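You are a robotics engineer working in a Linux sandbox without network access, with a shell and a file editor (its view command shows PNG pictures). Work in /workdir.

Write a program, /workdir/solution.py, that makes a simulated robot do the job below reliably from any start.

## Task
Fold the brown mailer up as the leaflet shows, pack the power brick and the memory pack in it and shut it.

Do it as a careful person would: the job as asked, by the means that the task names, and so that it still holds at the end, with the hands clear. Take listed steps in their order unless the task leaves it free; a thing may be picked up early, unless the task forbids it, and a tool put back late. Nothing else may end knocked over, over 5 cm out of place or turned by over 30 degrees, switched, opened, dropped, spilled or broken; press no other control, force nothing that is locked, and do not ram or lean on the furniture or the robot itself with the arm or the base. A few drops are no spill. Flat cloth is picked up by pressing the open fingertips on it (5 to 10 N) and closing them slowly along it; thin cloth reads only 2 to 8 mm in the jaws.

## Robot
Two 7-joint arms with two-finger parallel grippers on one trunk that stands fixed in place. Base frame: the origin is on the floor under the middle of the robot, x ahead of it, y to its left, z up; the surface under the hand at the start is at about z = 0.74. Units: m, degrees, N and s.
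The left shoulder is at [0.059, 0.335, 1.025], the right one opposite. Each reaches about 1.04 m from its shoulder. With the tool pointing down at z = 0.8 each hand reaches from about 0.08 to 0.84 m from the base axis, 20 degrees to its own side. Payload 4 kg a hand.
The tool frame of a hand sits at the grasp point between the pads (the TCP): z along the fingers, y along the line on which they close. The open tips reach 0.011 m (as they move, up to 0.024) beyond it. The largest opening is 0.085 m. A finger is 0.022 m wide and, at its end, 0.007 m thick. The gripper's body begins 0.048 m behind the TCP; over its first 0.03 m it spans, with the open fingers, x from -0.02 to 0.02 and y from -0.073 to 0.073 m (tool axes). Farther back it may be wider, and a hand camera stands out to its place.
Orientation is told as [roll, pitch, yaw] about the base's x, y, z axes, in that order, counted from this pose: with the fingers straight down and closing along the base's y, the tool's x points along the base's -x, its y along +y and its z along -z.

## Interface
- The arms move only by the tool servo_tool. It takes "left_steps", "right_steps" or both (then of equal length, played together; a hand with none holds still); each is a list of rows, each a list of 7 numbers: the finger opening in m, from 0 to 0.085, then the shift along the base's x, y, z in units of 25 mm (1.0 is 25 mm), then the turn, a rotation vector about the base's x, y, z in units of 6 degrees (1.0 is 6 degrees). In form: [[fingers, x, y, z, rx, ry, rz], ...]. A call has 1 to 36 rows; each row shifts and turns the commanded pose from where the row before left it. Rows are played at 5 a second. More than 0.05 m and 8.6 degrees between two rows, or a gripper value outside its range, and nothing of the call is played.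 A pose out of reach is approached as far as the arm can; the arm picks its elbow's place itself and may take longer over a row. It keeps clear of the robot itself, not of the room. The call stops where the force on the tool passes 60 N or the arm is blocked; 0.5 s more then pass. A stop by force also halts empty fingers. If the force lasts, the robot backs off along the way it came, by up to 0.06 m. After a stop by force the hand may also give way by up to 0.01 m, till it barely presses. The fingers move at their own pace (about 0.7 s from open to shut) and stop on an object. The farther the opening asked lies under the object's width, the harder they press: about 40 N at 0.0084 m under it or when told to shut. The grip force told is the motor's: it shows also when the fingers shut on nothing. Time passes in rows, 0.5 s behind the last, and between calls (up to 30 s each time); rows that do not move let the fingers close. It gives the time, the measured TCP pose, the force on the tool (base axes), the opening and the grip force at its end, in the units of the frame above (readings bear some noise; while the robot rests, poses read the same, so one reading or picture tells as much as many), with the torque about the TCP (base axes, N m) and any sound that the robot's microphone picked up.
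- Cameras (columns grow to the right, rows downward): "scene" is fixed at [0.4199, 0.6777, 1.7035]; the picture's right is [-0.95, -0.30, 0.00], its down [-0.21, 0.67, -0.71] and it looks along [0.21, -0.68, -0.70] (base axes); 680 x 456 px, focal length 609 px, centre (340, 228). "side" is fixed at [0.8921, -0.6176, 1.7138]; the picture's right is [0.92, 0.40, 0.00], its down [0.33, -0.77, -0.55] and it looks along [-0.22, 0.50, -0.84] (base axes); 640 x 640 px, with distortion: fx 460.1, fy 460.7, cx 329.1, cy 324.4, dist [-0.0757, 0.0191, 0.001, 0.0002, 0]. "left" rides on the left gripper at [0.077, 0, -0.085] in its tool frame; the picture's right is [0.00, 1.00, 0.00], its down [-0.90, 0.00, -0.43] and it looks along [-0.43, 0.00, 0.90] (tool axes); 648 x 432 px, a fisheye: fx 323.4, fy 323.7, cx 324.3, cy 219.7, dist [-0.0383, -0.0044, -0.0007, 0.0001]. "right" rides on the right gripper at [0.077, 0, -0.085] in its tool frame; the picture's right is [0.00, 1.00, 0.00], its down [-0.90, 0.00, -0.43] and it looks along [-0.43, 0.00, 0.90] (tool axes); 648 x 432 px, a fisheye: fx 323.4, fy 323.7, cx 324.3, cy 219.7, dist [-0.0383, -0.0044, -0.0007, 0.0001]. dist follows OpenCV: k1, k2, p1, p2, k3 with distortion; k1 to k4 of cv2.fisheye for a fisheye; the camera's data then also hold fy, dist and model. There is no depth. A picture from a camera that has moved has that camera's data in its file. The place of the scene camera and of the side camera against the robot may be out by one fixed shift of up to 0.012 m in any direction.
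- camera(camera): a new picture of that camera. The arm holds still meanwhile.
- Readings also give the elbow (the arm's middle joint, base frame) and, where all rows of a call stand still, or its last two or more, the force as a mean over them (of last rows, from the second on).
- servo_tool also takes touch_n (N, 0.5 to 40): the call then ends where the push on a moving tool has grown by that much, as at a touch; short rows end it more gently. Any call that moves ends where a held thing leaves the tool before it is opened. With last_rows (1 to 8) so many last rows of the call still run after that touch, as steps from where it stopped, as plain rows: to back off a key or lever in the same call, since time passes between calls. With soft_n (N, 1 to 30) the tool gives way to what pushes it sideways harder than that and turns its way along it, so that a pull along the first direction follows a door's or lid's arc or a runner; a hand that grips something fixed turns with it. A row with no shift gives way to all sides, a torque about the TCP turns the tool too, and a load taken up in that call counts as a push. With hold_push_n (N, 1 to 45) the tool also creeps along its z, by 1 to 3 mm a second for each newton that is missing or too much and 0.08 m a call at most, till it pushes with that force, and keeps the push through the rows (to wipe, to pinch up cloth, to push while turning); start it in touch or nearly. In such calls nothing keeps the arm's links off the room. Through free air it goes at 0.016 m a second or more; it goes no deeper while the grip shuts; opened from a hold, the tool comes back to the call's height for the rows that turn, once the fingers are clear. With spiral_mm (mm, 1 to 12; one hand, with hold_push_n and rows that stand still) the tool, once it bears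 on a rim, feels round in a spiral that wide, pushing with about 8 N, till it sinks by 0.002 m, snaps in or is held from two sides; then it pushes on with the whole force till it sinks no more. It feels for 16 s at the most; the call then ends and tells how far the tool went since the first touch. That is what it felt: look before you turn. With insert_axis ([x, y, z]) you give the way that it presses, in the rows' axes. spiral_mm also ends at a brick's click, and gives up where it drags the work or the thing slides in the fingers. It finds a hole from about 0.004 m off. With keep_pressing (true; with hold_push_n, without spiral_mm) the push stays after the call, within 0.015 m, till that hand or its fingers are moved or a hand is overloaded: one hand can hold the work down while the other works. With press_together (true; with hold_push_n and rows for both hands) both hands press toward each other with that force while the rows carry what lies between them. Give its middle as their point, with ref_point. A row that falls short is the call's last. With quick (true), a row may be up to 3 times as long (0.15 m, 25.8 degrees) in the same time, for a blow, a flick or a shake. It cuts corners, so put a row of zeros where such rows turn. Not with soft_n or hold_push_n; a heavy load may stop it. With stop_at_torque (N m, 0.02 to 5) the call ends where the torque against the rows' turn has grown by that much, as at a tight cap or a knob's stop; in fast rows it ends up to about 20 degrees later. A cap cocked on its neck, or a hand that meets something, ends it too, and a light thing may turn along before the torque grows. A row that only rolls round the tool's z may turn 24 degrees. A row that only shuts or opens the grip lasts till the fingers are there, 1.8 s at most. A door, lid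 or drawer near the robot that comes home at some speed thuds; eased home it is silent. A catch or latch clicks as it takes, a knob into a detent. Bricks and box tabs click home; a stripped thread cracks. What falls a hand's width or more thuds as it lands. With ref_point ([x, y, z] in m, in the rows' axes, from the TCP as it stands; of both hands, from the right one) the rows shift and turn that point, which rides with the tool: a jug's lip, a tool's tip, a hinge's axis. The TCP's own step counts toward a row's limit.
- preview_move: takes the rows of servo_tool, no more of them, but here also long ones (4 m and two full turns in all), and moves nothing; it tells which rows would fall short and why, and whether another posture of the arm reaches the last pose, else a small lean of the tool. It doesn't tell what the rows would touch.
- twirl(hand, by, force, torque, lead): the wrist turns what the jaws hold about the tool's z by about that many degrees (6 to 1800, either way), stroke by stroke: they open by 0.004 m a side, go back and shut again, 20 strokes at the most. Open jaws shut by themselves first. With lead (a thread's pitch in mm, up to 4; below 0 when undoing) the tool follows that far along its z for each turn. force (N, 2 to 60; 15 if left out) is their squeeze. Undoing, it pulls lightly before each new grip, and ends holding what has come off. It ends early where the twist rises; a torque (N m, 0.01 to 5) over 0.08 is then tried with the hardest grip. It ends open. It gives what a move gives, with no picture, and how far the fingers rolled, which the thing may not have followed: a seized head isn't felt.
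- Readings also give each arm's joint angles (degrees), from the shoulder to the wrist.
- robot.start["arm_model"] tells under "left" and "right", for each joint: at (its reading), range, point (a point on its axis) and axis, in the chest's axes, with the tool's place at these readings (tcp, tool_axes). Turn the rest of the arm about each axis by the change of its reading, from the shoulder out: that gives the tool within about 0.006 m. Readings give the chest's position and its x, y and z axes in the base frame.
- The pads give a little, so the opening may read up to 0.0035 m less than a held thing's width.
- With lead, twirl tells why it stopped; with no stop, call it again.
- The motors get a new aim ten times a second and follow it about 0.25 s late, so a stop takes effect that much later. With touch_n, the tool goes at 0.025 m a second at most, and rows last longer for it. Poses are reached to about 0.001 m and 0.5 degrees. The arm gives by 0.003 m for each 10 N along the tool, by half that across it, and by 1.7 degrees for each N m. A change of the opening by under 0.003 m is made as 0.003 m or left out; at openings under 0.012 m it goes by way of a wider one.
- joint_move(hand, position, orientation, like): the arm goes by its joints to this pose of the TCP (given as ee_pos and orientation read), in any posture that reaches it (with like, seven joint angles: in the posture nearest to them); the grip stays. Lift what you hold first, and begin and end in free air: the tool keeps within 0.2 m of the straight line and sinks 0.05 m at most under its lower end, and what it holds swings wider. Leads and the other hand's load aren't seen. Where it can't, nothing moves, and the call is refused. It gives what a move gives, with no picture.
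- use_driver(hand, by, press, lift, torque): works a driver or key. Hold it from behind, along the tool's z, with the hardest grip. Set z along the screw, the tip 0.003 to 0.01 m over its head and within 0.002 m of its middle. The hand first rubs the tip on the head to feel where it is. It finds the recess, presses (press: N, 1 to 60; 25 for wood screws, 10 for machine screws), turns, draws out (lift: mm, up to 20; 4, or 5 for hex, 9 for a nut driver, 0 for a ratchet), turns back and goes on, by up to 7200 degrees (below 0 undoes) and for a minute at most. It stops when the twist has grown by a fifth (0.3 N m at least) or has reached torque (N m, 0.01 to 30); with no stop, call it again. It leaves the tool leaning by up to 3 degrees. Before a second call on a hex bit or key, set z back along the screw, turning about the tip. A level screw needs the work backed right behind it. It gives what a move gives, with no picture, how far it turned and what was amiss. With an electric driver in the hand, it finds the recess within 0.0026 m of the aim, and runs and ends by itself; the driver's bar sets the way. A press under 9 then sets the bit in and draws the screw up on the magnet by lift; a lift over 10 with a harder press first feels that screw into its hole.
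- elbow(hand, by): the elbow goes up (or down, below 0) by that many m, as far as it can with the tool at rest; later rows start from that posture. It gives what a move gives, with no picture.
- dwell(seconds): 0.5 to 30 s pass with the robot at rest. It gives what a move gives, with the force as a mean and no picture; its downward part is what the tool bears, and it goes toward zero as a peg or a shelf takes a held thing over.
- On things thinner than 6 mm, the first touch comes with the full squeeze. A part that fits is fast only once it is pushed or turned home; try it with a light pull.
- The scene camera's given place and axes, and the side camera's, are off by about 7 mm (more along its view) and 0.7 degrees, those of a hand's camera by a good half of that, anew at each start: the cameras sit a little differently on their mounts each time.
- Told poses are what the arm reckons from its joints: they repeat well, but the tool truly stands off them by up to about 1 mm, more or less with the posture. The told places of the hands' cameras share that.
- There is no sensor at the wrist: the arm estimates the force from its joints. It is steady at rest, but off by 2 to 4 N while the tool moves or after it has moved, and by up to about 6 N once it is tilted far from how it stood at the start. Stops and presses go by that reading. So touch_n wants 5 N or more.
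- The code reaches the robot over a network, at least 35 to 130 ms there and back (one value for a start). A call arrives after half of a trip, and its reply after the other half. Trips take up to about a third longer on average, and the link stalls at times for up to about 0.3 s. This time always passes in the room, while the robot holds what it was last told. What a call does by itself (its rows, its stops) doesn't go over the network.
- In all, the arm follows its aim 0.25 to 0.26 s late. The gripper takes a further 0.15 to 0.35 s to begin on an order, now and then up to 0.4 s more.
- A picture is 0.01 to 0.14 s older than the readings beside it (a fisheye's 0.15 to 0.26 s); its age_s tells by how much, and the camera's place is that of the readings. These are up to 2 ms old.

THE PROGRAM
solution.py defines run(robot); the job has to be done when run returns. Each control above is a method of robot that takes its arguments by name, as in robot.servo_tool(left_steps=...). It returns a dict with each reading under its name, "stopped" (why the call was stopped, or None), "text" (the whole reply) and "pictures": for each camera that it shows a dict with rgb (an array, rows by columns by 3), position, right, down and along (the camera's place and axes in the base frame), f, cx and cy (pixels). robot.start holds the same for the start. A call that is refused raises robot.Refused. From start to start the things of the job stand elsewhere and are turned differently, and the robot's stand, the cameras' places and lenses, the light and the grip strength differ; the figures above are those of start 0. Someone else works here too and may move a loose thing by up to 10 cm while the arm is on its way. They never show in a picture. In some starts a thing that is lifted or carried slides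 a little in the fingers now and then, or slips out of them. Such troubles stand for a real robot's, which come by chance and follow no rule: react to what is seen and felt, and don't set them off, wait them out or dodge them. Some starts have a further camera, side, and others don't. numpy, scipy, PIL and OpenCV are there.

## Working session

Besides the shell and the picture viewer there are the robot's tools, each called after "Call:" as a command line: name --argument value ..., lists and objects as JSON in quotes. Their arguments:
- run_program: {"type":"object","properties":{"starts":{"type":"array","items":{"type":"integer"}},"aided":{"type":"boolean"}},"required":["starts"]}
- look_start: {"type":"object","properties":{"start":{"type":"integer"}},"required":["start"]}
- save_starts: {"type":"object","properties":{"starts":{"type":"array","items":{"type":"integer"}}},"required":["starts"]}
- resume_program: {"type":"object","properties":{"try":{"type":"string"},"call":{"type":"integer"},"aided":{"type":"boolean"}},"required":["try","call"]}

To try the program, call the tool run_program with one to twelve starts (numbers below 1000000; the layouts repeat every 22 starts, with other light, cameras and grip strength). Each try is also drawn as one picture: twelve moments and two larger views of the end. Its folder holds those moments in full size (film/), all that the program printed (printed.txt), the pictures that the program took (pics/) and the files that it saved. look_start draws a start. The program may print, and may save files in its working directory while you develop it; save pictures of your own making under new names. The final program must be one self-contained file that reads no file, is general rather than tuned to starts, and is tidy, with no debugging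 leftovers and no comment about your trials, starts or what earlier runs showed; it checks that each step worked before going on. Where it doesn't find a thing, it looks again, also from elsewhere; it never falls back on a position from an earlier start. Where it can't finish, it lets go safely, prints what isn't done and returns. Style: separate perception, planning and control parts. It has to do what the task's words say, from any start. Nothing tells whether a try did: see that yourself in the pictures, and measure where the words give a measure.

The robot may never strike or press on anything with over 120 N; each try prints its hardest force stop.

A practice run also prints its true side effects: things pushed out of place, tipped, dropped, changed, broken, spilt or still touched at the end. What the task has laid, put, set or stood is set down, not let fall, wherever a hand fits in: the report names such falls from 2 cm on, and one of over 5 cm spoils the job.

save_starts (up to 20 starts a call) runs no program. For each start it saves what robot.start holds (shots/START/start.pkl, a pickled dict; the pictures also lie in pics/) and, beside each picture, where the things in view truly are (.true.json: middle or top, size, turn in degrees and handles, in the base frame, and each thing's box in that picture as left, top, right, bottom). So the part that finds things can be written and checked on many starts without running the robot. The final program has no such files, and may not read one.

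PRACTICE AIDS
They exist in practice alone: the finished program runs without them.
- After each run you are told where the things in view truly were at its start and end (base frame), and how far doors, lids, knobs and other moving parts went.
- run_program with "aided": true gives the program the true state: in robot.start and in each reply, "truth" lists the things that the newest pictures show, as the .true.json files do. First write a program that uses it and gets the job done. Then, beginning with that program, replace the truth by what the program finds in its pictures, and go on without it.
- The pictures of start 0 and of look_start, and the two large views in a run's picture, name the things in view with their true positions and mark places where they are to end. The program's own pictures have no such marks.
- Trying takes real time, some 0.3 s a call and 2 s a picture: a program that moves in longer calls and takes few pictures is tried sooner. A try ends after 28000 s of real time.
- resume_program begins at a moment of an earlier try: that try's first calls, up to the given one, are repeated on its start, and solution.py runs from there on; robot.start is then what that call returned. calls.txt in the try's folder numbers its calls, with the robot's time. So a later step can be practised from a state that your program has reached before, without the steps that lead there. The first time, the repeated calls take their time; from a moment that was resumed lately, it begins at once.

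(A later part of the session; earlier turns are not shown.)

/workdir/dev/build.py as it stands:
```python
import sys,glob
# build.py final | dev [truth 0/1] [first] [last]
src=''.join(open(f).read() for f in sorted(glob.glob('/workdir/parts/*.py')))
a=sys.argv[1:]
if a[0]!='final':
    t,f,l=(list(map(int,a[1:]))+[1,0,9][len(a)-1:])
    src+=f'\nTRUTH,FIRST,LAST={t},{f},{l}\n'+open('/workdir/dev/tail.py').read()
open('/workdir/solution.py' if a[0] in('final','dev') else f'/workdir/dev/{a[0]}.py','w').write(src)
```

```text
truly, parts that move: brown mailer left front ear turns from 90 (shut) to 0 (open) degrees: -0 at the start, -2.1 to 148.8 on the way, 89.5 at the end; brown mailer front wall turns from 90 (shut) to 0 (open) degrees: 0 at the start, 0 to 135.5 on the way, 89.2 at the end; brown mailer left outer wall turns from 90 (shut) to 0 (open) degrees: 0 at the start, -0.1 to 90.4 on the way, 89.6 at the end; brown mailer left wall top turns from 90 (shut) to 0 (open) degrees: 0 at the start, -0.1 to 98.7 on the way, 92.6 at the end; brown mailer left inner wall turns from 90 (shut) to 0 (open) degrees: 0 at the start, -0.1 to 108.8 on the way, 86.8 at the end; brown mailer right inner wall turns from 90 (shut) to 0 (open) degrees: 0 at the start, -0.5 to 110 on the way, 90.3 at the end; brown mailer right wall top turns from 90 (shut) to 0 (open) degrees: 0 at the start, -0.6 to 97.9 on the way, 89.1 at the end; brown mailer right front ear turns from 90 (shut) to 0 (open) degrees: -0 at the start, -2.1 to 148 on the way, 89.5 at the end
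The mailer is folded, packed and shut.

start 135: the program ran to its end; ended at 1037 s after 407 calls; force stops 0; side effects: none; picture: runs/088_start135/film.png
truly, at the start (base frame, m): brown mailer middle [0.614, -0.219, 0.741], turned -21.0 degrees; power brick middle [0.456, 0.141, 0.752], turned 47.0 degrees; brown mailer inside top [0.615, -0.216, 0.743], turned -21.0 degrees; memory pack middle [0.679, -0.467, 0.749], turned -20.0 degrees; brown mailer left lid wing middle [0.572, 0.0, 0.741], turned to 0.0 degrees (shut 90.0, open 0.0); brown mailer left back ear middle [0.529, -0.086, 0.741], turned to 0.0 degrees (shut 90.0, open 0.0); brown mailer tuck flap middle [0.714, 0.042, 0.741], turned to -0.0 degrees (shut 90.0, open 0.0); brown mailer lid middle [0.682, -0.043, 0.741], turned to -0.0 degrees (shut 90.0, open 0.0); brown mailer front wall middle [0.58, -0.308, 0.741], turned to 0.0 degrees (shut 90.0, open 0.0); brown mailer back wall middle [0.648, -0.13, 0.741], turned to -0.0 degrees (shut 90.0, open 0.0); brown mailer left front ear middle [0.461, -0.262, 0.741], turned to -0.0 degrees (shut 90.0, open 0.0); brown mailer left wall top middle [0.451, -0.157, 0.741], turned to 0.0 degrees (shut 90.0, open 0.0); brown mailer left inner wall middle [0.416, -0.143, 0.741], turned to 0.0 degrees (shut 90.0, open 0.0); brown mailer left outer wall middle [0.485, -0.17, 0.741], turned to 0.0 degrees (shut 90.0, open 0.0); brown mailer right front ear middle [0.699, -0.353, 0.741], turned to -0.0 degrees (shut 90.0, open 0.0); brown mailer right lid wing middle [0.792, -0.084, 0.741], turned to 0.0 degrees (shut 90.0, open 0.0)
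truly, at the end (base frame, m): brown mailer middle [0.555, 0.035, 0.741], turned -89.0 degrees; power brick middle [0.562, 0.05, 0.755], turned 179.0 degrees; brown mailer inside top [0.559, 0.035, 0.743], turned -89.0 degrees; memory pack middle [0.565, -0.021, 0.752], turned 5.0 degrees; brown mailer right wall top middle [0.556, -0.066, 0.81], turned to 89.7 degrees (shut 90.0, open 0.0); brown mailer left wall top middle [0.553, 0.135, 0.809], turned to 93.2 degrees (shut 90.0, open 0.0); brown mailer right front ear middle [0.522, -0.066, 0.775], turned to 89.5 degrees (shut 90.0, open 0.0); brown mailer left front ear middle [0.519, 0.134, 0.775], turned to 89.5 degrees (shut 90.0, open 0.0); brown mailer right outer wall middle [0.556, -0.069, 0.776], turned to 89.6 degrees (shut 90.0, open 0.0); brown mailer left outer wall middle [0.553, 0.138, 0.776], turned to 89.6 degrees (shut 90.0, open 0.0); brown mailer left lid wing middle [0.554, 0.127, 0.782], turned to 89.6 degrees (shut 90.0, open 0.0); brown mailer right lid wing middle [0.557, -0.057, 0.782], turned to 90.6 degrees (shut 90.0, open 0.0); brown mailer right inner wall middle [0.556, -0.062, 0.776], turned to 89.7 degrees (shut 90.0, open 0.0); brown mailer left inner wall middle [0.554, 0.131, 0.776], turned to 86.2 degrees (shut 90.0, open 0.0); brown mailer left back ear middle [0.587, 0.135, 0.774], turned to 89.6 degrees (shut 90.0, open 0.0); brown mailer right back ear middle [0.59, -0.065, 0.774], turned to 89.6 degrees (shut 90.0, open 0.0)
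truly, parts that move: brown mailer left lid wing turns from 90 (shut) to 0 (open) degrees: 0 at the start, -0.9 to 155.3 on the way, 89.6 at the end; brown mailer left back ear turns from 90 (shut) to 0 (open) degrees: 0 at the start, -3.5 to 153.2 on the way, 89.6 at the end; brown mailer tuck flap turns from 90 (shut) to 0 (open) degrees: -0 at the start, -0 to 116.5 on the way, 88.6 at the end; brown mailer lid turns from 90 (shut) to 0 (open) degrees: -0 at the start, -3.3 to 91.1 on the way, 91.1 at the end; brown mailer front wall turns from 90 (shut) to 0 (open) degrees: 0 at the start, 0 to 135.4 on the way, 89.2 at the end; brown mailer back wall turns from 90 (shut) to 0 (open) degrees: -0 at the start, -0 to 136.9 on the way, 91.1 at the end; brown mailer left front ear turns from 90 (shut) to 0 (open) degrees: -0 at the start, -2 to 149.9 on the way, 89.5 at the end; brown mailer left wall top turns from 90 (shut) to 0 (open) degrees: 0 at the start, 0 to 99.1 on the way, 93.2 at the end
The mailer is folded, packed and shut.
```

```bash
cd /workdir && sed -n 420,900p solution.py
```

```text
        self.card = ~glare * warm * ramp(redness, 0.015, 0.055) * ramp(redness, 0.2, 0.16)
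        self.pale = (~glare * ramp(warmth, -0.13, -0.2) * ramp(light, -0.9, -0.7)
                     * ramp(redness, -0.1, -0.05))
        self.teal = ramp(redness, -0.12, -0.3) * ramp(warmth, -0.4, -0.7) * ramp(light, -2.2, -1.8)
        self.cool = ramp(warmth, -0.05, -0.12)
        self.black = ramp(self.light, -0.6, -1.1) * self.cool * (1 - self.teal)
        others = (1 - self.card) * (1 - self.teal) * (1 - self.black) * ramp(self.light, -1.3, -0.9)
        self.foreign = np.maximum(self.wood, others)

    def mask_fingers(self):
        dark = np.uint8((self.light < -1.1) & (self.black > 0.5))
        dark = cv2.morphologyEx(dark, cv2.MORPH_CLOSE, np.ones((1, 41)))
        blobs, _ = ndimage.label(dark & ~self.blind)
        fingers = np.isin(blobs, blobs[-1]) & (blobs > 0)
        fingers[:len(fingers) * 3 // 5] = False
        self.blind |= ndimage.binary_dilation(fingers, iterations=5)

    @property
    def place(self):
        return self.told_place + self.mount[:3] @ self.told_axes

    def pixels(self, points):
        """Where points of the base frame show in the picture."""
        rays = (points - self.place) @ (rotation(self.mount[3:]) @ self.told_axes).T
        aside = np.maximum(np.hypot(rays[..., 0], rays[..., 1]), 1e-9)
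        angle = np.minimum(np.arctan2(aside, rays[..., 2]), 1.5)
        scale = angle * np.polyval(self.distortion, angle ** 2) / aside
        return self.centre + self.focal * rays[..., :2] * scale[..., None]

    def read(self, image, pixels):
        """An image's values at these pixels; NaN where the picture does not show the room."""
        return ndimage.map_coordinates(np.where(self.blind, np.nan, image),
                                       [pixels[..., 1], pixels[..., 0]], order=1, cval=np.nan)

    def seen(self, image, points):
        return self.read(image, self.pixels(points))


# ======================================================================================
# Perception: fitting the mailer's edges to pictures
# ======================================================================================

def rim_samples(spacing=5.0):
    """Points along the outline of each flat panel: the panel's number, the place, the way out."""
    samples = []
    for number, panel in enumerate(PANELS.values()):
        corners = panel.outline
        outside = np.sign(cv2.contourArea(corners.astype(np.float32), oriented=True))
        for start, end in zip(corners, np.roll(corners, -1, 0)):
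            count, (x, y) = int(np.linalg.norm(end - start) / spacing), unit(end - start)
            samples += [(number, *start + (end - start) * (step + 0.5) / count, 0,
                         outside * y, -outside * x, 0) for step in range(count)]
    samples = np.array(samples)
    return samples[:, 0].astype(int), samples[:, 1:4], samples[:, 4:]


RIM_OWNERS, RIM_POINTS, RIM_OUTWARD = rim_samples()
BLANK_GRID = Grid(1, (-250, 250), (-135, 315))
PANEL_MASKS = np.array([BLANK_GRID.drawn([panel.outline]) for panel in PANELS.values()], bool)


def placements(mailer):
    """For all panels, the rotations and shifts from the flat blank to the base frame."""
    turns, shifts = zip(*(placement(name, mailer.angles) for name in PANELS))
    return mailer.frame.axes @ turns, mailer.frame.point(shifts)


def rim_of(mailer, points=RIM_POINTS):
    turns, shifts = placements(mailer)
    return np.einsum("nij,nj->ni", turns[RIM_OWNERS], points) + shifts[RIM_OWNERS]


def first_hits(mailer, eye, targets):
    """The panel (-1: none) that each ray from the eye meets first, and how far off."""
    turns, shifts = placements(mailer)
    origins = np.einsum("pj,pji->pi", eye - shifts, turns)[:, None]
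    rays = unit(targets - eye) @ turns
    distances = -origins[..., 2] / np.where(np.abs(rays[..., 2]) < 1e-6, 1e-6, rays[..., 2])
    cells = np.rint((origins + distances[..., None] * rays)[..., :2] - BLANK_GRID.corner)
    x, y = np.clip(cells, 0, np.array(PANEL_MASKS.shape[1:]) - 1).astype(int).transpose(2, 0, 1)
    distances[~PANEL_MASKS[np.arange(len(PANELS))[:, None], x, y] | (distances < 0)] = np.inf
    nearest = distances.min(0)
    return np.where(np.isfinite(nearest), distances.argmin(0), -1), nearest


class Edges(NamedTuple):
    """The rim samples that show in one view."""

    samples: np.ndarray
    offsets: np.ndarray
    pixels: np.ndarray
    normals: np.ndarray
    against_table: np.ndarray


def visible_edges(view, mailer):
    turns, _ = placements(mailer)
    points, faces = rim_of(mailer), turns[RIM_OWNERS, :, 2]
    outward = np.einsum("nij,nj->ni", turns[RIM_OWNERS], RIM_OUTWARD)
    along, rays = np.cross(faces, outward), points - view.place
    across, distances = unit(np.cross(rays, along)), np.linalg.norm(rays, axis=1)
    across *= np.sign(np.sum(across * outward, 1, keepdims=True))
    pixel = across * distances[:, None] / view.focal[0]
    inner, _ = first_hits(mailer, view.place, points - 1.5 * pixel)
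    near, depths = first_hits(mailer, view.place, points + 2 * pixel)
    far, _ = first_hits(mailer, view.place, points + 6 * pixel)
    against_table = (near < 0) & (far < 0)
    bent = np.abs(np.sum(turns[near, :, 2] * faces, 1)) < cos(35)
    against_card = (near >= 0) & (near == far) & (depths > distances + np.where(bent, -8, 10))
    shown = np.flatnonzero((inner == RIM_OWNERS) & (against_table | against_card))
    offsets = CARD / 2 * faces * np.sign(np.sum(faces * across, 1, keepdims=True))
    pixels = view.pixels(points + offsets)
    tangents = unit(view.pixels(points + offsets + along) - pixels)
    normals = view.pixels(points + offsets + across) - pixels
    normals = unit(normals - tangents * np.sum(normals * tangents, 1, keepdims=True))
    return Edges(shown, offsets[shown], pixels[shown], normals[shown], against_table[shown])


def edge_strengths(view, edges, reach):
    """How well an edge shows, from 0 to 1, at each whole pixel up to `reach` beside its place."""
    steps = np.arange(-reach - 2, reach + 3)[:, None, None]
    tangents = edges.normals[:, ::-1] * [1, -1]
    pixels = edges.pixels + steps * edges.normals + np.reshape([-1.2, 1.2], (2, 1, 1, 1)) * tangents
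    card, wood, light = (view.read(image, pixels).mean(0)
                         for image in (view.card, view.wood, view.light))
    outline = np.maximum.reduce([wood[4:] - wood[:-4], 0.6 * (card[:-4] - card[4:]),
                                 card[:-4] * ramp(light[3:-1] - light[1:-3], 0.2, 0.7)])
    shading = np.abs(light[1:-3] - light[3:-1])
    shading = (1 - np.maximum(wood[:-4], wood[4:])) * shading / (shading + 0.06)
    return np.where(edges.against_table, outline, shading).T


def edge_matches(view, edges, reach):
    """How far beside its place each edge is found, and the weight that the find deserves."""
    strengths = np.nan_to_num(edge_strengths(view, edges, reach), nan=-1.0)
    steps = np.arange(-reach, reach + 1)
    best = np.argmax(strengths * np.exp(-0.5 * (steps / reach) ** 2), 1)
    peak = strengths[np.arange(len(best)), best]
    close = np.abs(steps - steps[best, None]) <= 2
    masses = close * np.maximum(strengths - 0.5 * peak[:, None], 0) + 1e-9
    weights = ramp(peak, 0.3, 0.7) * ~(close & (strengths == -1)).any(1)
    return masses @ steps / masses.sum(1), weights * np.where(edges.against_table, 1, 0.5)


def fit(views, build, spreads, reaches):
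    """The changes from the first guess that lay the mailer's edges on those in the pictures.

    `build(changes)` gives the mailer and may adjust the views; `spreads` are the changes'
    likely sizes.  One more unknown takes up an outline that shows too wide or too narrow.
    """
    spreads = np.r_[spreads, 0.7]
    changes = np.zeros(len(spreads))
    for reach in reaches:
        mailer = build(changes[:-1])
        edges = [visible_edges(view, mailer) for view in views]
        found, weights = np.hstack([edge_matches(*pair, reach) for pair in zip(views, edges)])

        def displacements(trial):
            rim = rim_of(build(trial[:-1]))
            return np.concatenate([
                np.sum((view.pixels(rim[shown.samples] + shown.offsets) - shown.pixels)
                       * shown.normals, 1) + trial[-1] * shown.against_table
                for view, shown in zip(views, edges)])

        present = displacements(changes)
        slopes = np.array([displacements(changes + nudge) - present
                           for nudge in 0.01 * np.eye(len(changes))]).T / 0.01
        step = np.zeros(len(changes))
        for tolerance in np.geomspace(reach, max(0.7, reach / 6), 6):
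            misfit = found - present - slopes @ step
            weighted = slopes.T * weights / (1 + (misfit / tolerance) ** 2) ** 2 / 2
            step = np.linalg.solve(weighted @ slopes + np.diag(spreads ** -2.0),
                                   weighted @ (found - present) - changes / spreads ** 2)
        changes += step
    return build(changes[:-1])


def shifted(mailer, changes):
    frame = mailer.frame
    return mailer.at(Frame(*np.array([frame.x, frame.y, frame.yaw]) + changes))


def refined(views, mailer, reaches=(12, 7, 4)):
    """The mailer with its place and all its folds fitted to the edges in the pictures."""
    panels = list(PANELS)[1:]
    angles = np.array([mailer.angle(panel) for panel in panels])

    def build(changes):
        return shifted(mailer, changes[:3]).folded(dict(zip(panels, angles + changes[3:])))

    return fit(views, build, np.r_[20, 20, 8, np.where(angles > 15, 3, 0.7)], reaches)


def edge_support(views, mailer):
    """For each rim sample in view, how well its edge shows, and if it stands against the table."""
    edges = [visible_edges(view, mailer) for view in views]
    strengths = np.concatenate([edge_strengths(*pair, 1).max(1) for pair in zip(views, edges)])
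    known = np.isfinite(strengths)
    return strengths[known], np.concatenate([shown.against_table for shown in edges])[known]


def outline_shown(views, mailer):
    """The part of the mailer's outline that the pictures show in its place."""
    strengths, against_table = edge_support(views, mailer)
    return np.sum(strengths[against_table] > 0.4) / max(against_table.sum(), 60)


def card_covered(views, mailer):
    """How many more pixels of card than of other things lie within the mailer's outline."""
    rim, total = rim_of(mailer), 0.0
    for view in views:
        pixels, mask = np.int32(16 * view.pixels(rim)), np.zeros(view.blind.shape, np.uint8)
        for number in range(len(PANELS)):
            cv2.fillPoly(mask, [pixels[RIM_OWNERS == number]], 1, shift=4)
        total += np.sum((view.card - view.foreign)[(mask > 0) & ~view.blind])
    return total


def agreement(views, mailer):
    return card_covered(views, mailer) + 20 * np.sum(edge_support(views, mailer)[0] - 0.35)


def refolded(views, mailer, panel):
    """The mailer with one fold set to the angle that agrees best; one that is hidden stays."""
    trials = [mailer] + [mailer.folded({panel: angle}) for angle in range(0, 111, 6)]
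    return max(trials, key=lambda trial: agreement(views, trial)
               - 8 * abs(trial.angle(panel) - mailer.angle(panel)))


def located(views, mailer, distance, turn, steps):
    """The mailer shifted and turned, within limits, to where the pictures show card."""
    points = rim_of(mailer.at(BASE), RIM_POINTS - 5 * RIM_OUTWARD)[::8] - BASE.origin
    span = np.linspace(-1, 1, 2 * steps + 1)
    moves = np.stack(np.meshgrid(distance * span, distance * span, 0), -1).reshape(-1, 1, 3)
    maps = [blurred(view.card - 3 * view.foreign, 0.3 * distance / steps) for view in views]
    candidates = []
    for change in turn * span:
        placed = shifted(mailer, (0, 0, change)).frame.point(points) + moves
        scores = sum(np.nan_to_num(view.seen(image, placed), nan=-0.3).mean(1)
                     for view, image in zip(views, maps))
        candidates.append(shifted(mailer, (*moves[np.argmax(scores), 0, :2], change)))
    return max(candidates, key=partial(card_covered, views))


def best_match(evidence, grid, outlines_at, yaws, rim):
    """Where a shape lies on a map that is positive on it and negative round it.

    Gives the frame and the score, which is 1 for a perfect match.
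    """
    reach = np.linalg.norm(np.vstack(outlines_at(BASE))[:, :2], axis=1).max() + rim
    size = grid.cell * np.ceil(reach / grid.cell)
    stencil = Grid(grid.cell, (-size, size + 0.1), (-size, size + 0.1))
    matches, evidence = [], blurred(evidence, 2.5 / grid.cell)
    for yaw in yaws:
        inside = stencil.drawn(outlines_at(Frame(0, 0, yaw)))
        around = (ndimage.distance_transform_edt(1 - inside) * grid.cell <= rim) & (inside == 0)
        kernel = np.float32(inside) - around
        scores = cv2.filter2D(evidence, -1, kernel / np.abs(kernel).sum(),
                              borderType=cv2.BORDER_CONSTANT)
        cell = np.unravel_index(np.argmax(scores), scores.shape)
        matches.append((Frame(*grid.points[cell][:2], yaw), scores[cell]))
    return max(matches, key=lambda match: match[1])


# ======================================================================================
# Perception: what is where
# ======================================================================================

def falls_at(profile, places, start, level):
    """The place where a profile, followed on from `start`, first falls under `level`."""
    first = np.argmin(np.abs(places - start))
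    under = np.flatnonzero(profile[first:] < level)
    if len(under) == 0 or under[0] == 0:
        raise Trouble("an edge that should be in view is not")
    pair = [first + under[0], first + under[0] - 1]
    return np.interp(level, profile[pair], places[pair])


def item_marks(view, item):
    """An image that is 1 on the item, label and all, and -1 on table and card."""
    colour = cv2.morphologyEx(getattr(view, item.colour), cv2.MORPH_OPEN, np.ones((3, 3)))
    close = cv2.dilate(colour, np.ones((17, 17)))
    plain = np.clip(view.wood + view.card, 1 - view.cool, 1)
    if item.colour == "black":
        table = cv2.dilate(np.where(view.wood > 0.5, blurred(view.light), -9), np.ones((15, 15)))
        dark = np.maximum(ramp(view.light - table, -0.45, -0.75), ramp(view.light, -1.5, -1.8))
        plain = plain * (1 - close * dark)
        plain = np.maximum(plain, cv2.dilate(view.teal, np.ones((5, 5))))
    return (1 - plain) * close - plain


class Eyes:
    """Finds the mailer, the table and the items in the hand cameras' pictures."""

    def __init__(self):
        self.mounts, self.tones = {hand: np.zeros(6) for hand in HANDS}, {}

    def view(self, hand, picture):
        view = View(hand, picture, self.mounts[hand], self.tones.get(hand))
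        self.tones.setdefault(hand, view.tone)
        return view

    def find_blank(self, views):
        grid = Grid(6, (150, 1000), (-700, 700))
        evidence = mean_of_known([view.seen(view.card - view.wood, grid.points) for view in views])
        frame, score = best_match(evidence, grid,
                                  lambda at: list(Mailer(at, {}).outlines().values()),
                                  range(-180, 180, 4), 25)
        if score < 0.4:
            return None
        return fit(views, partial(shifted, Mailer(frame, {})), (30, 30, 10), (14, 8, 5))

    def calibrate(self, views, blank):
        """Learn from views of the flat blank how the cameras sit; tell where the blank lies."""
        def build(changes):
            for hand, mount in zip(HANDS, changes[3:].reshape(2, 6)):
                self.mounts[hand][:] = mount
            return shifted(blank, changes[:3])

        spreads = np.r_[30, 30, 10, np.tile(np.repeat([3, 0.4], 3), 2)]
        return fit(views, build, spreads, (12, 7, 4, 4))

    def find_mailer(self, views, mailer, expected):
        """The mailer as it is now, or None; the folds in `expected` may be done only in part."""
        def part_way(part):
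            return mailer.folded({panel: np.interp(part, (0, 1), (mailer.angle(panel), angle))
                                  for panel, angle in expected.items()})

        guesses = [part_way(part) for part in ((1, 0.5, 0) if expected else (1,))]
        for search in ((120, 30, 6), (300, 120, 12)):
            moved = [located(views, located(views, guess, *search), 24, 8, 4) for guess in guesses]
            best = max((refined(views, start) for start in guesses + moved),
                       key=partial(agreement, views))
            for panel in expected:
                best = refolded(views, best, panel)
            best = refined(views, best, (7, 4))
            if outline_shown(views, best) > 0.68 and card_covered(views, best) > 10000:
                return best
        return None

    def unmoved(self, views, mailer):
        seen = fit(views, partial(shifted, mailer), (10, 10, 4), (8, 4))
        return seen.frame.near(mailer.frame, 7, 3) and outline_shown(views, seen) > 0.5

    def find_table(self, views, blank):
        grid = Grid(3)
        x, y = grid.points[:, 0, 0], grid.points[0, :, 1]
        wood, teal, pale = np.array([[view.seen(getattr(view, colour), grid.points)
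                                      for view in views] for colour in ("wood", "teal", "pale")])
        covered = grid.drawn(blank.outlines().values()) | (mean_of_known(teal) > 0.2)
        bare = np.where(ndimage.binary_dilation(covered, iterations=4), np.nan, wood)
        over = np.array([view.place[0] > 470 for view in views])
        middle = bare[over][:, :, np.abs(y) < 480]
        rows = mean_of_known(middle.transpose(0, 2, 1).reshape(-1, len(x)))
        front = falls_at(rows[::-1], x[::-1], 560, 0.45)
        columns = mean_of_known(bare[:, (x > front + 30) & (x < front + 420)].reshape(-1, len(y)))
        leaflet = ndimage.binary_opening(mean_of_known(pale) > 0.5, np.ones((2, 30)))
        rows = leaflet[:, np.abs(y) < 400].any(1) & (x > front + 350)
        return Table(front, x[np.argmax(rows)] if rows.any() else front + 480,
                     falls_at(columns[::-1], y[::-1], -480, 0.7), falls_at(columns, y, 400, 0.5))

    def find_item(self, views, item, mailer):
        """The item where it lies, on its broad side or on its narrow one; None if not seen."""
        def footprint(grid, height):
            """An item shows both over and on each cell that it covers."""
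            layers = []
            for view, mark in zip(views, marks):
                foot, top = (view.seen(mark, grid.points + z * UP) for z in (1, height))
                hidden = hidden_by(mailer, view, grid)
                layers.append(np.where(hidden, np.nan, np.minimum(foot, top)))
            distances = [np.linalg.norm(grid.points - view.place, axis=2) for view in views]
            return mean_of_known(layers, (400 / np.array(distances)) ** 6)

        def match(shape, grid, yaws):
            return best_match(footprint(grid, shape.height), grid,
                              lambda at: [shape.at(at).corners()], yaws, 12)

        marks = [item_marks(view, item) for view in views]
        frame, _ = match(item, Grid(5, (280, 1100), (-720, 720)), range(0, 180, 15))
        grid = Grid(1.5, (frame.x - 85, frame.x + 85), (frame.y - 85, frame.y + 85))
        shapes = [item, item._replace(width=item.height, height=item.width)]
        matches = [match(shape, grid, np.arange(-14, 15, 2) + frame.yaw) for shape in shapes]
        best = int(matches[1][1] > matches[0][1] + 0.05)
        frame, score = matches[best]
        if score < 0.42:
            return None
        yaw = frame.yaw if item.frame is None else wrap(2 * frame.yaw, 2 * item.frame.yaw) / 2
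        return shapes[best].at(Frame(frame.x, frame.y, yaw))

    def slide_in_hand(self, view, item, hand_pose):
        """How far the held item's middle lies from the fingers, toward the camera."""
        along, across = unit(hand_pose.attitude[:, 0] * (1, 1, 0)), hand_pose.attitude[:, 1]
        underside = hand_pose.backed(-fingertip_reach(item.width)).raised(-8).point
        reaches, sideways = np.arange(90.0, 5, -1), np.linspace(-14, 14, 9)
        points = underside + reaches[:, None] * along + sideways[:, None, None] * across
        beyond = view.light + 1.3 if item.colour == "black" else -item_marks(view, item)
        profile = mean_of_known(view.seen(beyond, points))
        return falls_at(profile, reaches, reaches[0], 0) - item.length / 2


def hidden_by(mailer, view, grid):
    """The cells that raised panels hide from the camera."""
    shadows = []
    for outline in mailer.outlines().values():
        heights = outline[:, 2:] - TABLE_TOP
        if heights.max() > 12:
            eye_height = view.place[2] - TABLE_TOP
            stretch = eye_height / np.maximum(eye_height - heights, 30)
            shadows.append(view.place + (outline - view.place) * stretch)
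    return grid.drawn(shadows) > 0


# ======================================================================================
# Planning: steps and postures
# ======================================================================================

class Move(NamedTuple):
    """Lead one hand, or both in step, through poses."""

    paths: dict
    stride: float = 40.0
    settle: int = 0
    turn: float = 5.5
    travel: bool = False
    about: float = None


class Press(NamedTuple):
    """Set the shut fingers on the card and leave them pressing."""

    hand: str
    pose: Pose


class Release(NamedTuple):
    """End a Press and lift the hand."""

    hand: str
    height: float


class Gripped(NamedTuple):
    """Check that the jaws stand about this wide."""

    hand: str
    least: float
    most: float


class Squeeze(NamedTuple):
    """See to it that jaws which are told to shut get down to this opening."""

    hand: str
    most: float


class Landed(NamedTuple):
    """Check that the card has stopped the hand above its aim."""

    hand: str


class Wait(NamedTuple):
    seconds: float


class Look(NamedTuple):
    """Check with this hand's camera that what is worked on, or held, is where the plan has it."""

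    hand: str
    held: bool = False


def move(hand, *poses, **pace):
    return Move({hand: list(poses)}, **pace)


def travel(hand, *poses, settle=1, about=None):
    """A move through free air; the wrist unwinds to within half a turn of the heading `about`."""
    return Move({hand: list(poses)}, settle=settle, travel=True, about=about)
```

```bash
cd /workdir && ls runs/088_start129/pics | tail -30 | tr '\n' ' '; echo; grep -c . runs/088_start129/calls.txt; grep -n camera runs/088_start129/calls.txt | tail -24 | tr '\n' ';'; ls dev; cat dev/exp.sh
```

```text
252_right.json 252_right.png 279_left.json 279_left.png 280_right.json 280_right.png 286_right.json 286_right.png 333_left.json 333_left.png 334_right.json 334_right.png 341_left.json 341_left.png 363_left.json 363_left.png 364_right.json 364_right.png 369_left.json 369_left.png 390_left.json 390_left.png 391_right.json 391_right.png 397_left.json 397_left.png 418_left.json 418_left.png 419_right.json 419_right.png 
371
143:143 355.0 s camera;144:144 355.1 s camera;150:150 368.8 s camera;165:165 419.8 s camera;166:166 419.9 s camera;171:171 432.6 s camera;186:186 484.1 s camera;187:187 484.2 s camera;211:211 543.4 s camera;212:212 543.5 s camera;237:237 608.3 s camera;238:238 608.5 s camera;244:244 624.0 s camera;288:288 713.9 s camera;289:289 714.0 s camera;296:296 734.4 s camera;316:316 789.5 s camera;317:317 789.6 s camera;322:322 803.2 s camera;342:342 855.8 s camera;343:343 856.0 s camera;348:348 869.3 s camera;368:368 919.9 s camera;369:369 920.0 s camera;__pycache__
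all_find.sh
build.py
cam.py
data.py
dry.py
exp.sh
fake.py
finds.py
geo.py
grid.py
joints.py
kin.py
last.sh
last4.py
lib.py
lid_exp.py
margins.py
model.py
mont.py
ops.py
ops_bak1.py
plot.py
seg.sh
sheet.py
show.sh
sol.py
stress.py
summ.py
summary.py
t_find.py
t_find2.py
t_held.py
t_inbox.py
t_item.py
t_items.py
t_layers.py
t_null.py
t_ref.py
t_ref2.py
t_ref3.py
t_show.py
t_support.py
t_survey.py
tables.json
tail.py
#!/bin/bash
# exp.sh : dev build with the run function from stdin
cd /workdir; python dev/build.py dev ${1:-2} 0 9
cat >> solution.py <<'F'

def setup(robot, run, n):
    """A job in the state of find number n of that run."""
    spy = Spy(robot); job = logged(Job(spy)); job.eyes = TruthEyes(); job.eyes.spy = spy; job.eyes.layout = layout_of_run()
    f = [f for f in map(json.loads, open(f'/workdir/runs/{run}/finds.jsonl')) if f['n'] <= n][-1]
    job.mailer = Mailer(Frame(*f['frame']), f['angles']); job.eyes.mounts = {h: np.array(v) for h, v in f['mounts'].items()}
    import sys; sys.path.insert(0, '/workdir/dev'); import cam, glob
    for h in HANDS: job.eyes.view(h, cam.load([p for p in sorted(glob.glob(f'/workdir/runs/{run}/pics/*_{h}.png')) if '/000_' not in p][0]))
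    job.table = job.eyes.find_table(None, None); job.arms.wall = job.table.right
    return spy, job
def setup2(robot, run):
    """A job that has the survey of an unaided run and starts from the true mailer."""
    spy = Spy(robot); job = logged(Job(spy)); job.eyes = TruthEyes(); job.eyes.spy = spy; job.eyes.layout = layout_of_run()
    import sys; sys.path.insert(0, '/workdir/dev'); import cam, glob
    files = [p for p in sorted(glob.glob(f'/workdir/runs/{run}/pics/*.png')) if '/000_' not in p][:10]
    views = [job.eyes.view(p[:-4].split('_')[-1], cam.load(p)) for p in files]
    blank = Eyes.calibrate(job.eyes, views, job.eyes.find_blank(views[:4]))
    job.table = Eyes.find_table(job.eyes, views, blank); job.arms.wall = job.table.right
    return spy, job
def true_mailer(spy):
    for c in ('scene', 'left', 'right'): spy.camera(camera=c)
    return spy.mailer()
def snap(spy, *cams):
    for c in cams: spy.camera(camera=c)
    log('   SNAP', fmt(spy.mailer()))
F
cat >> solution.py
```

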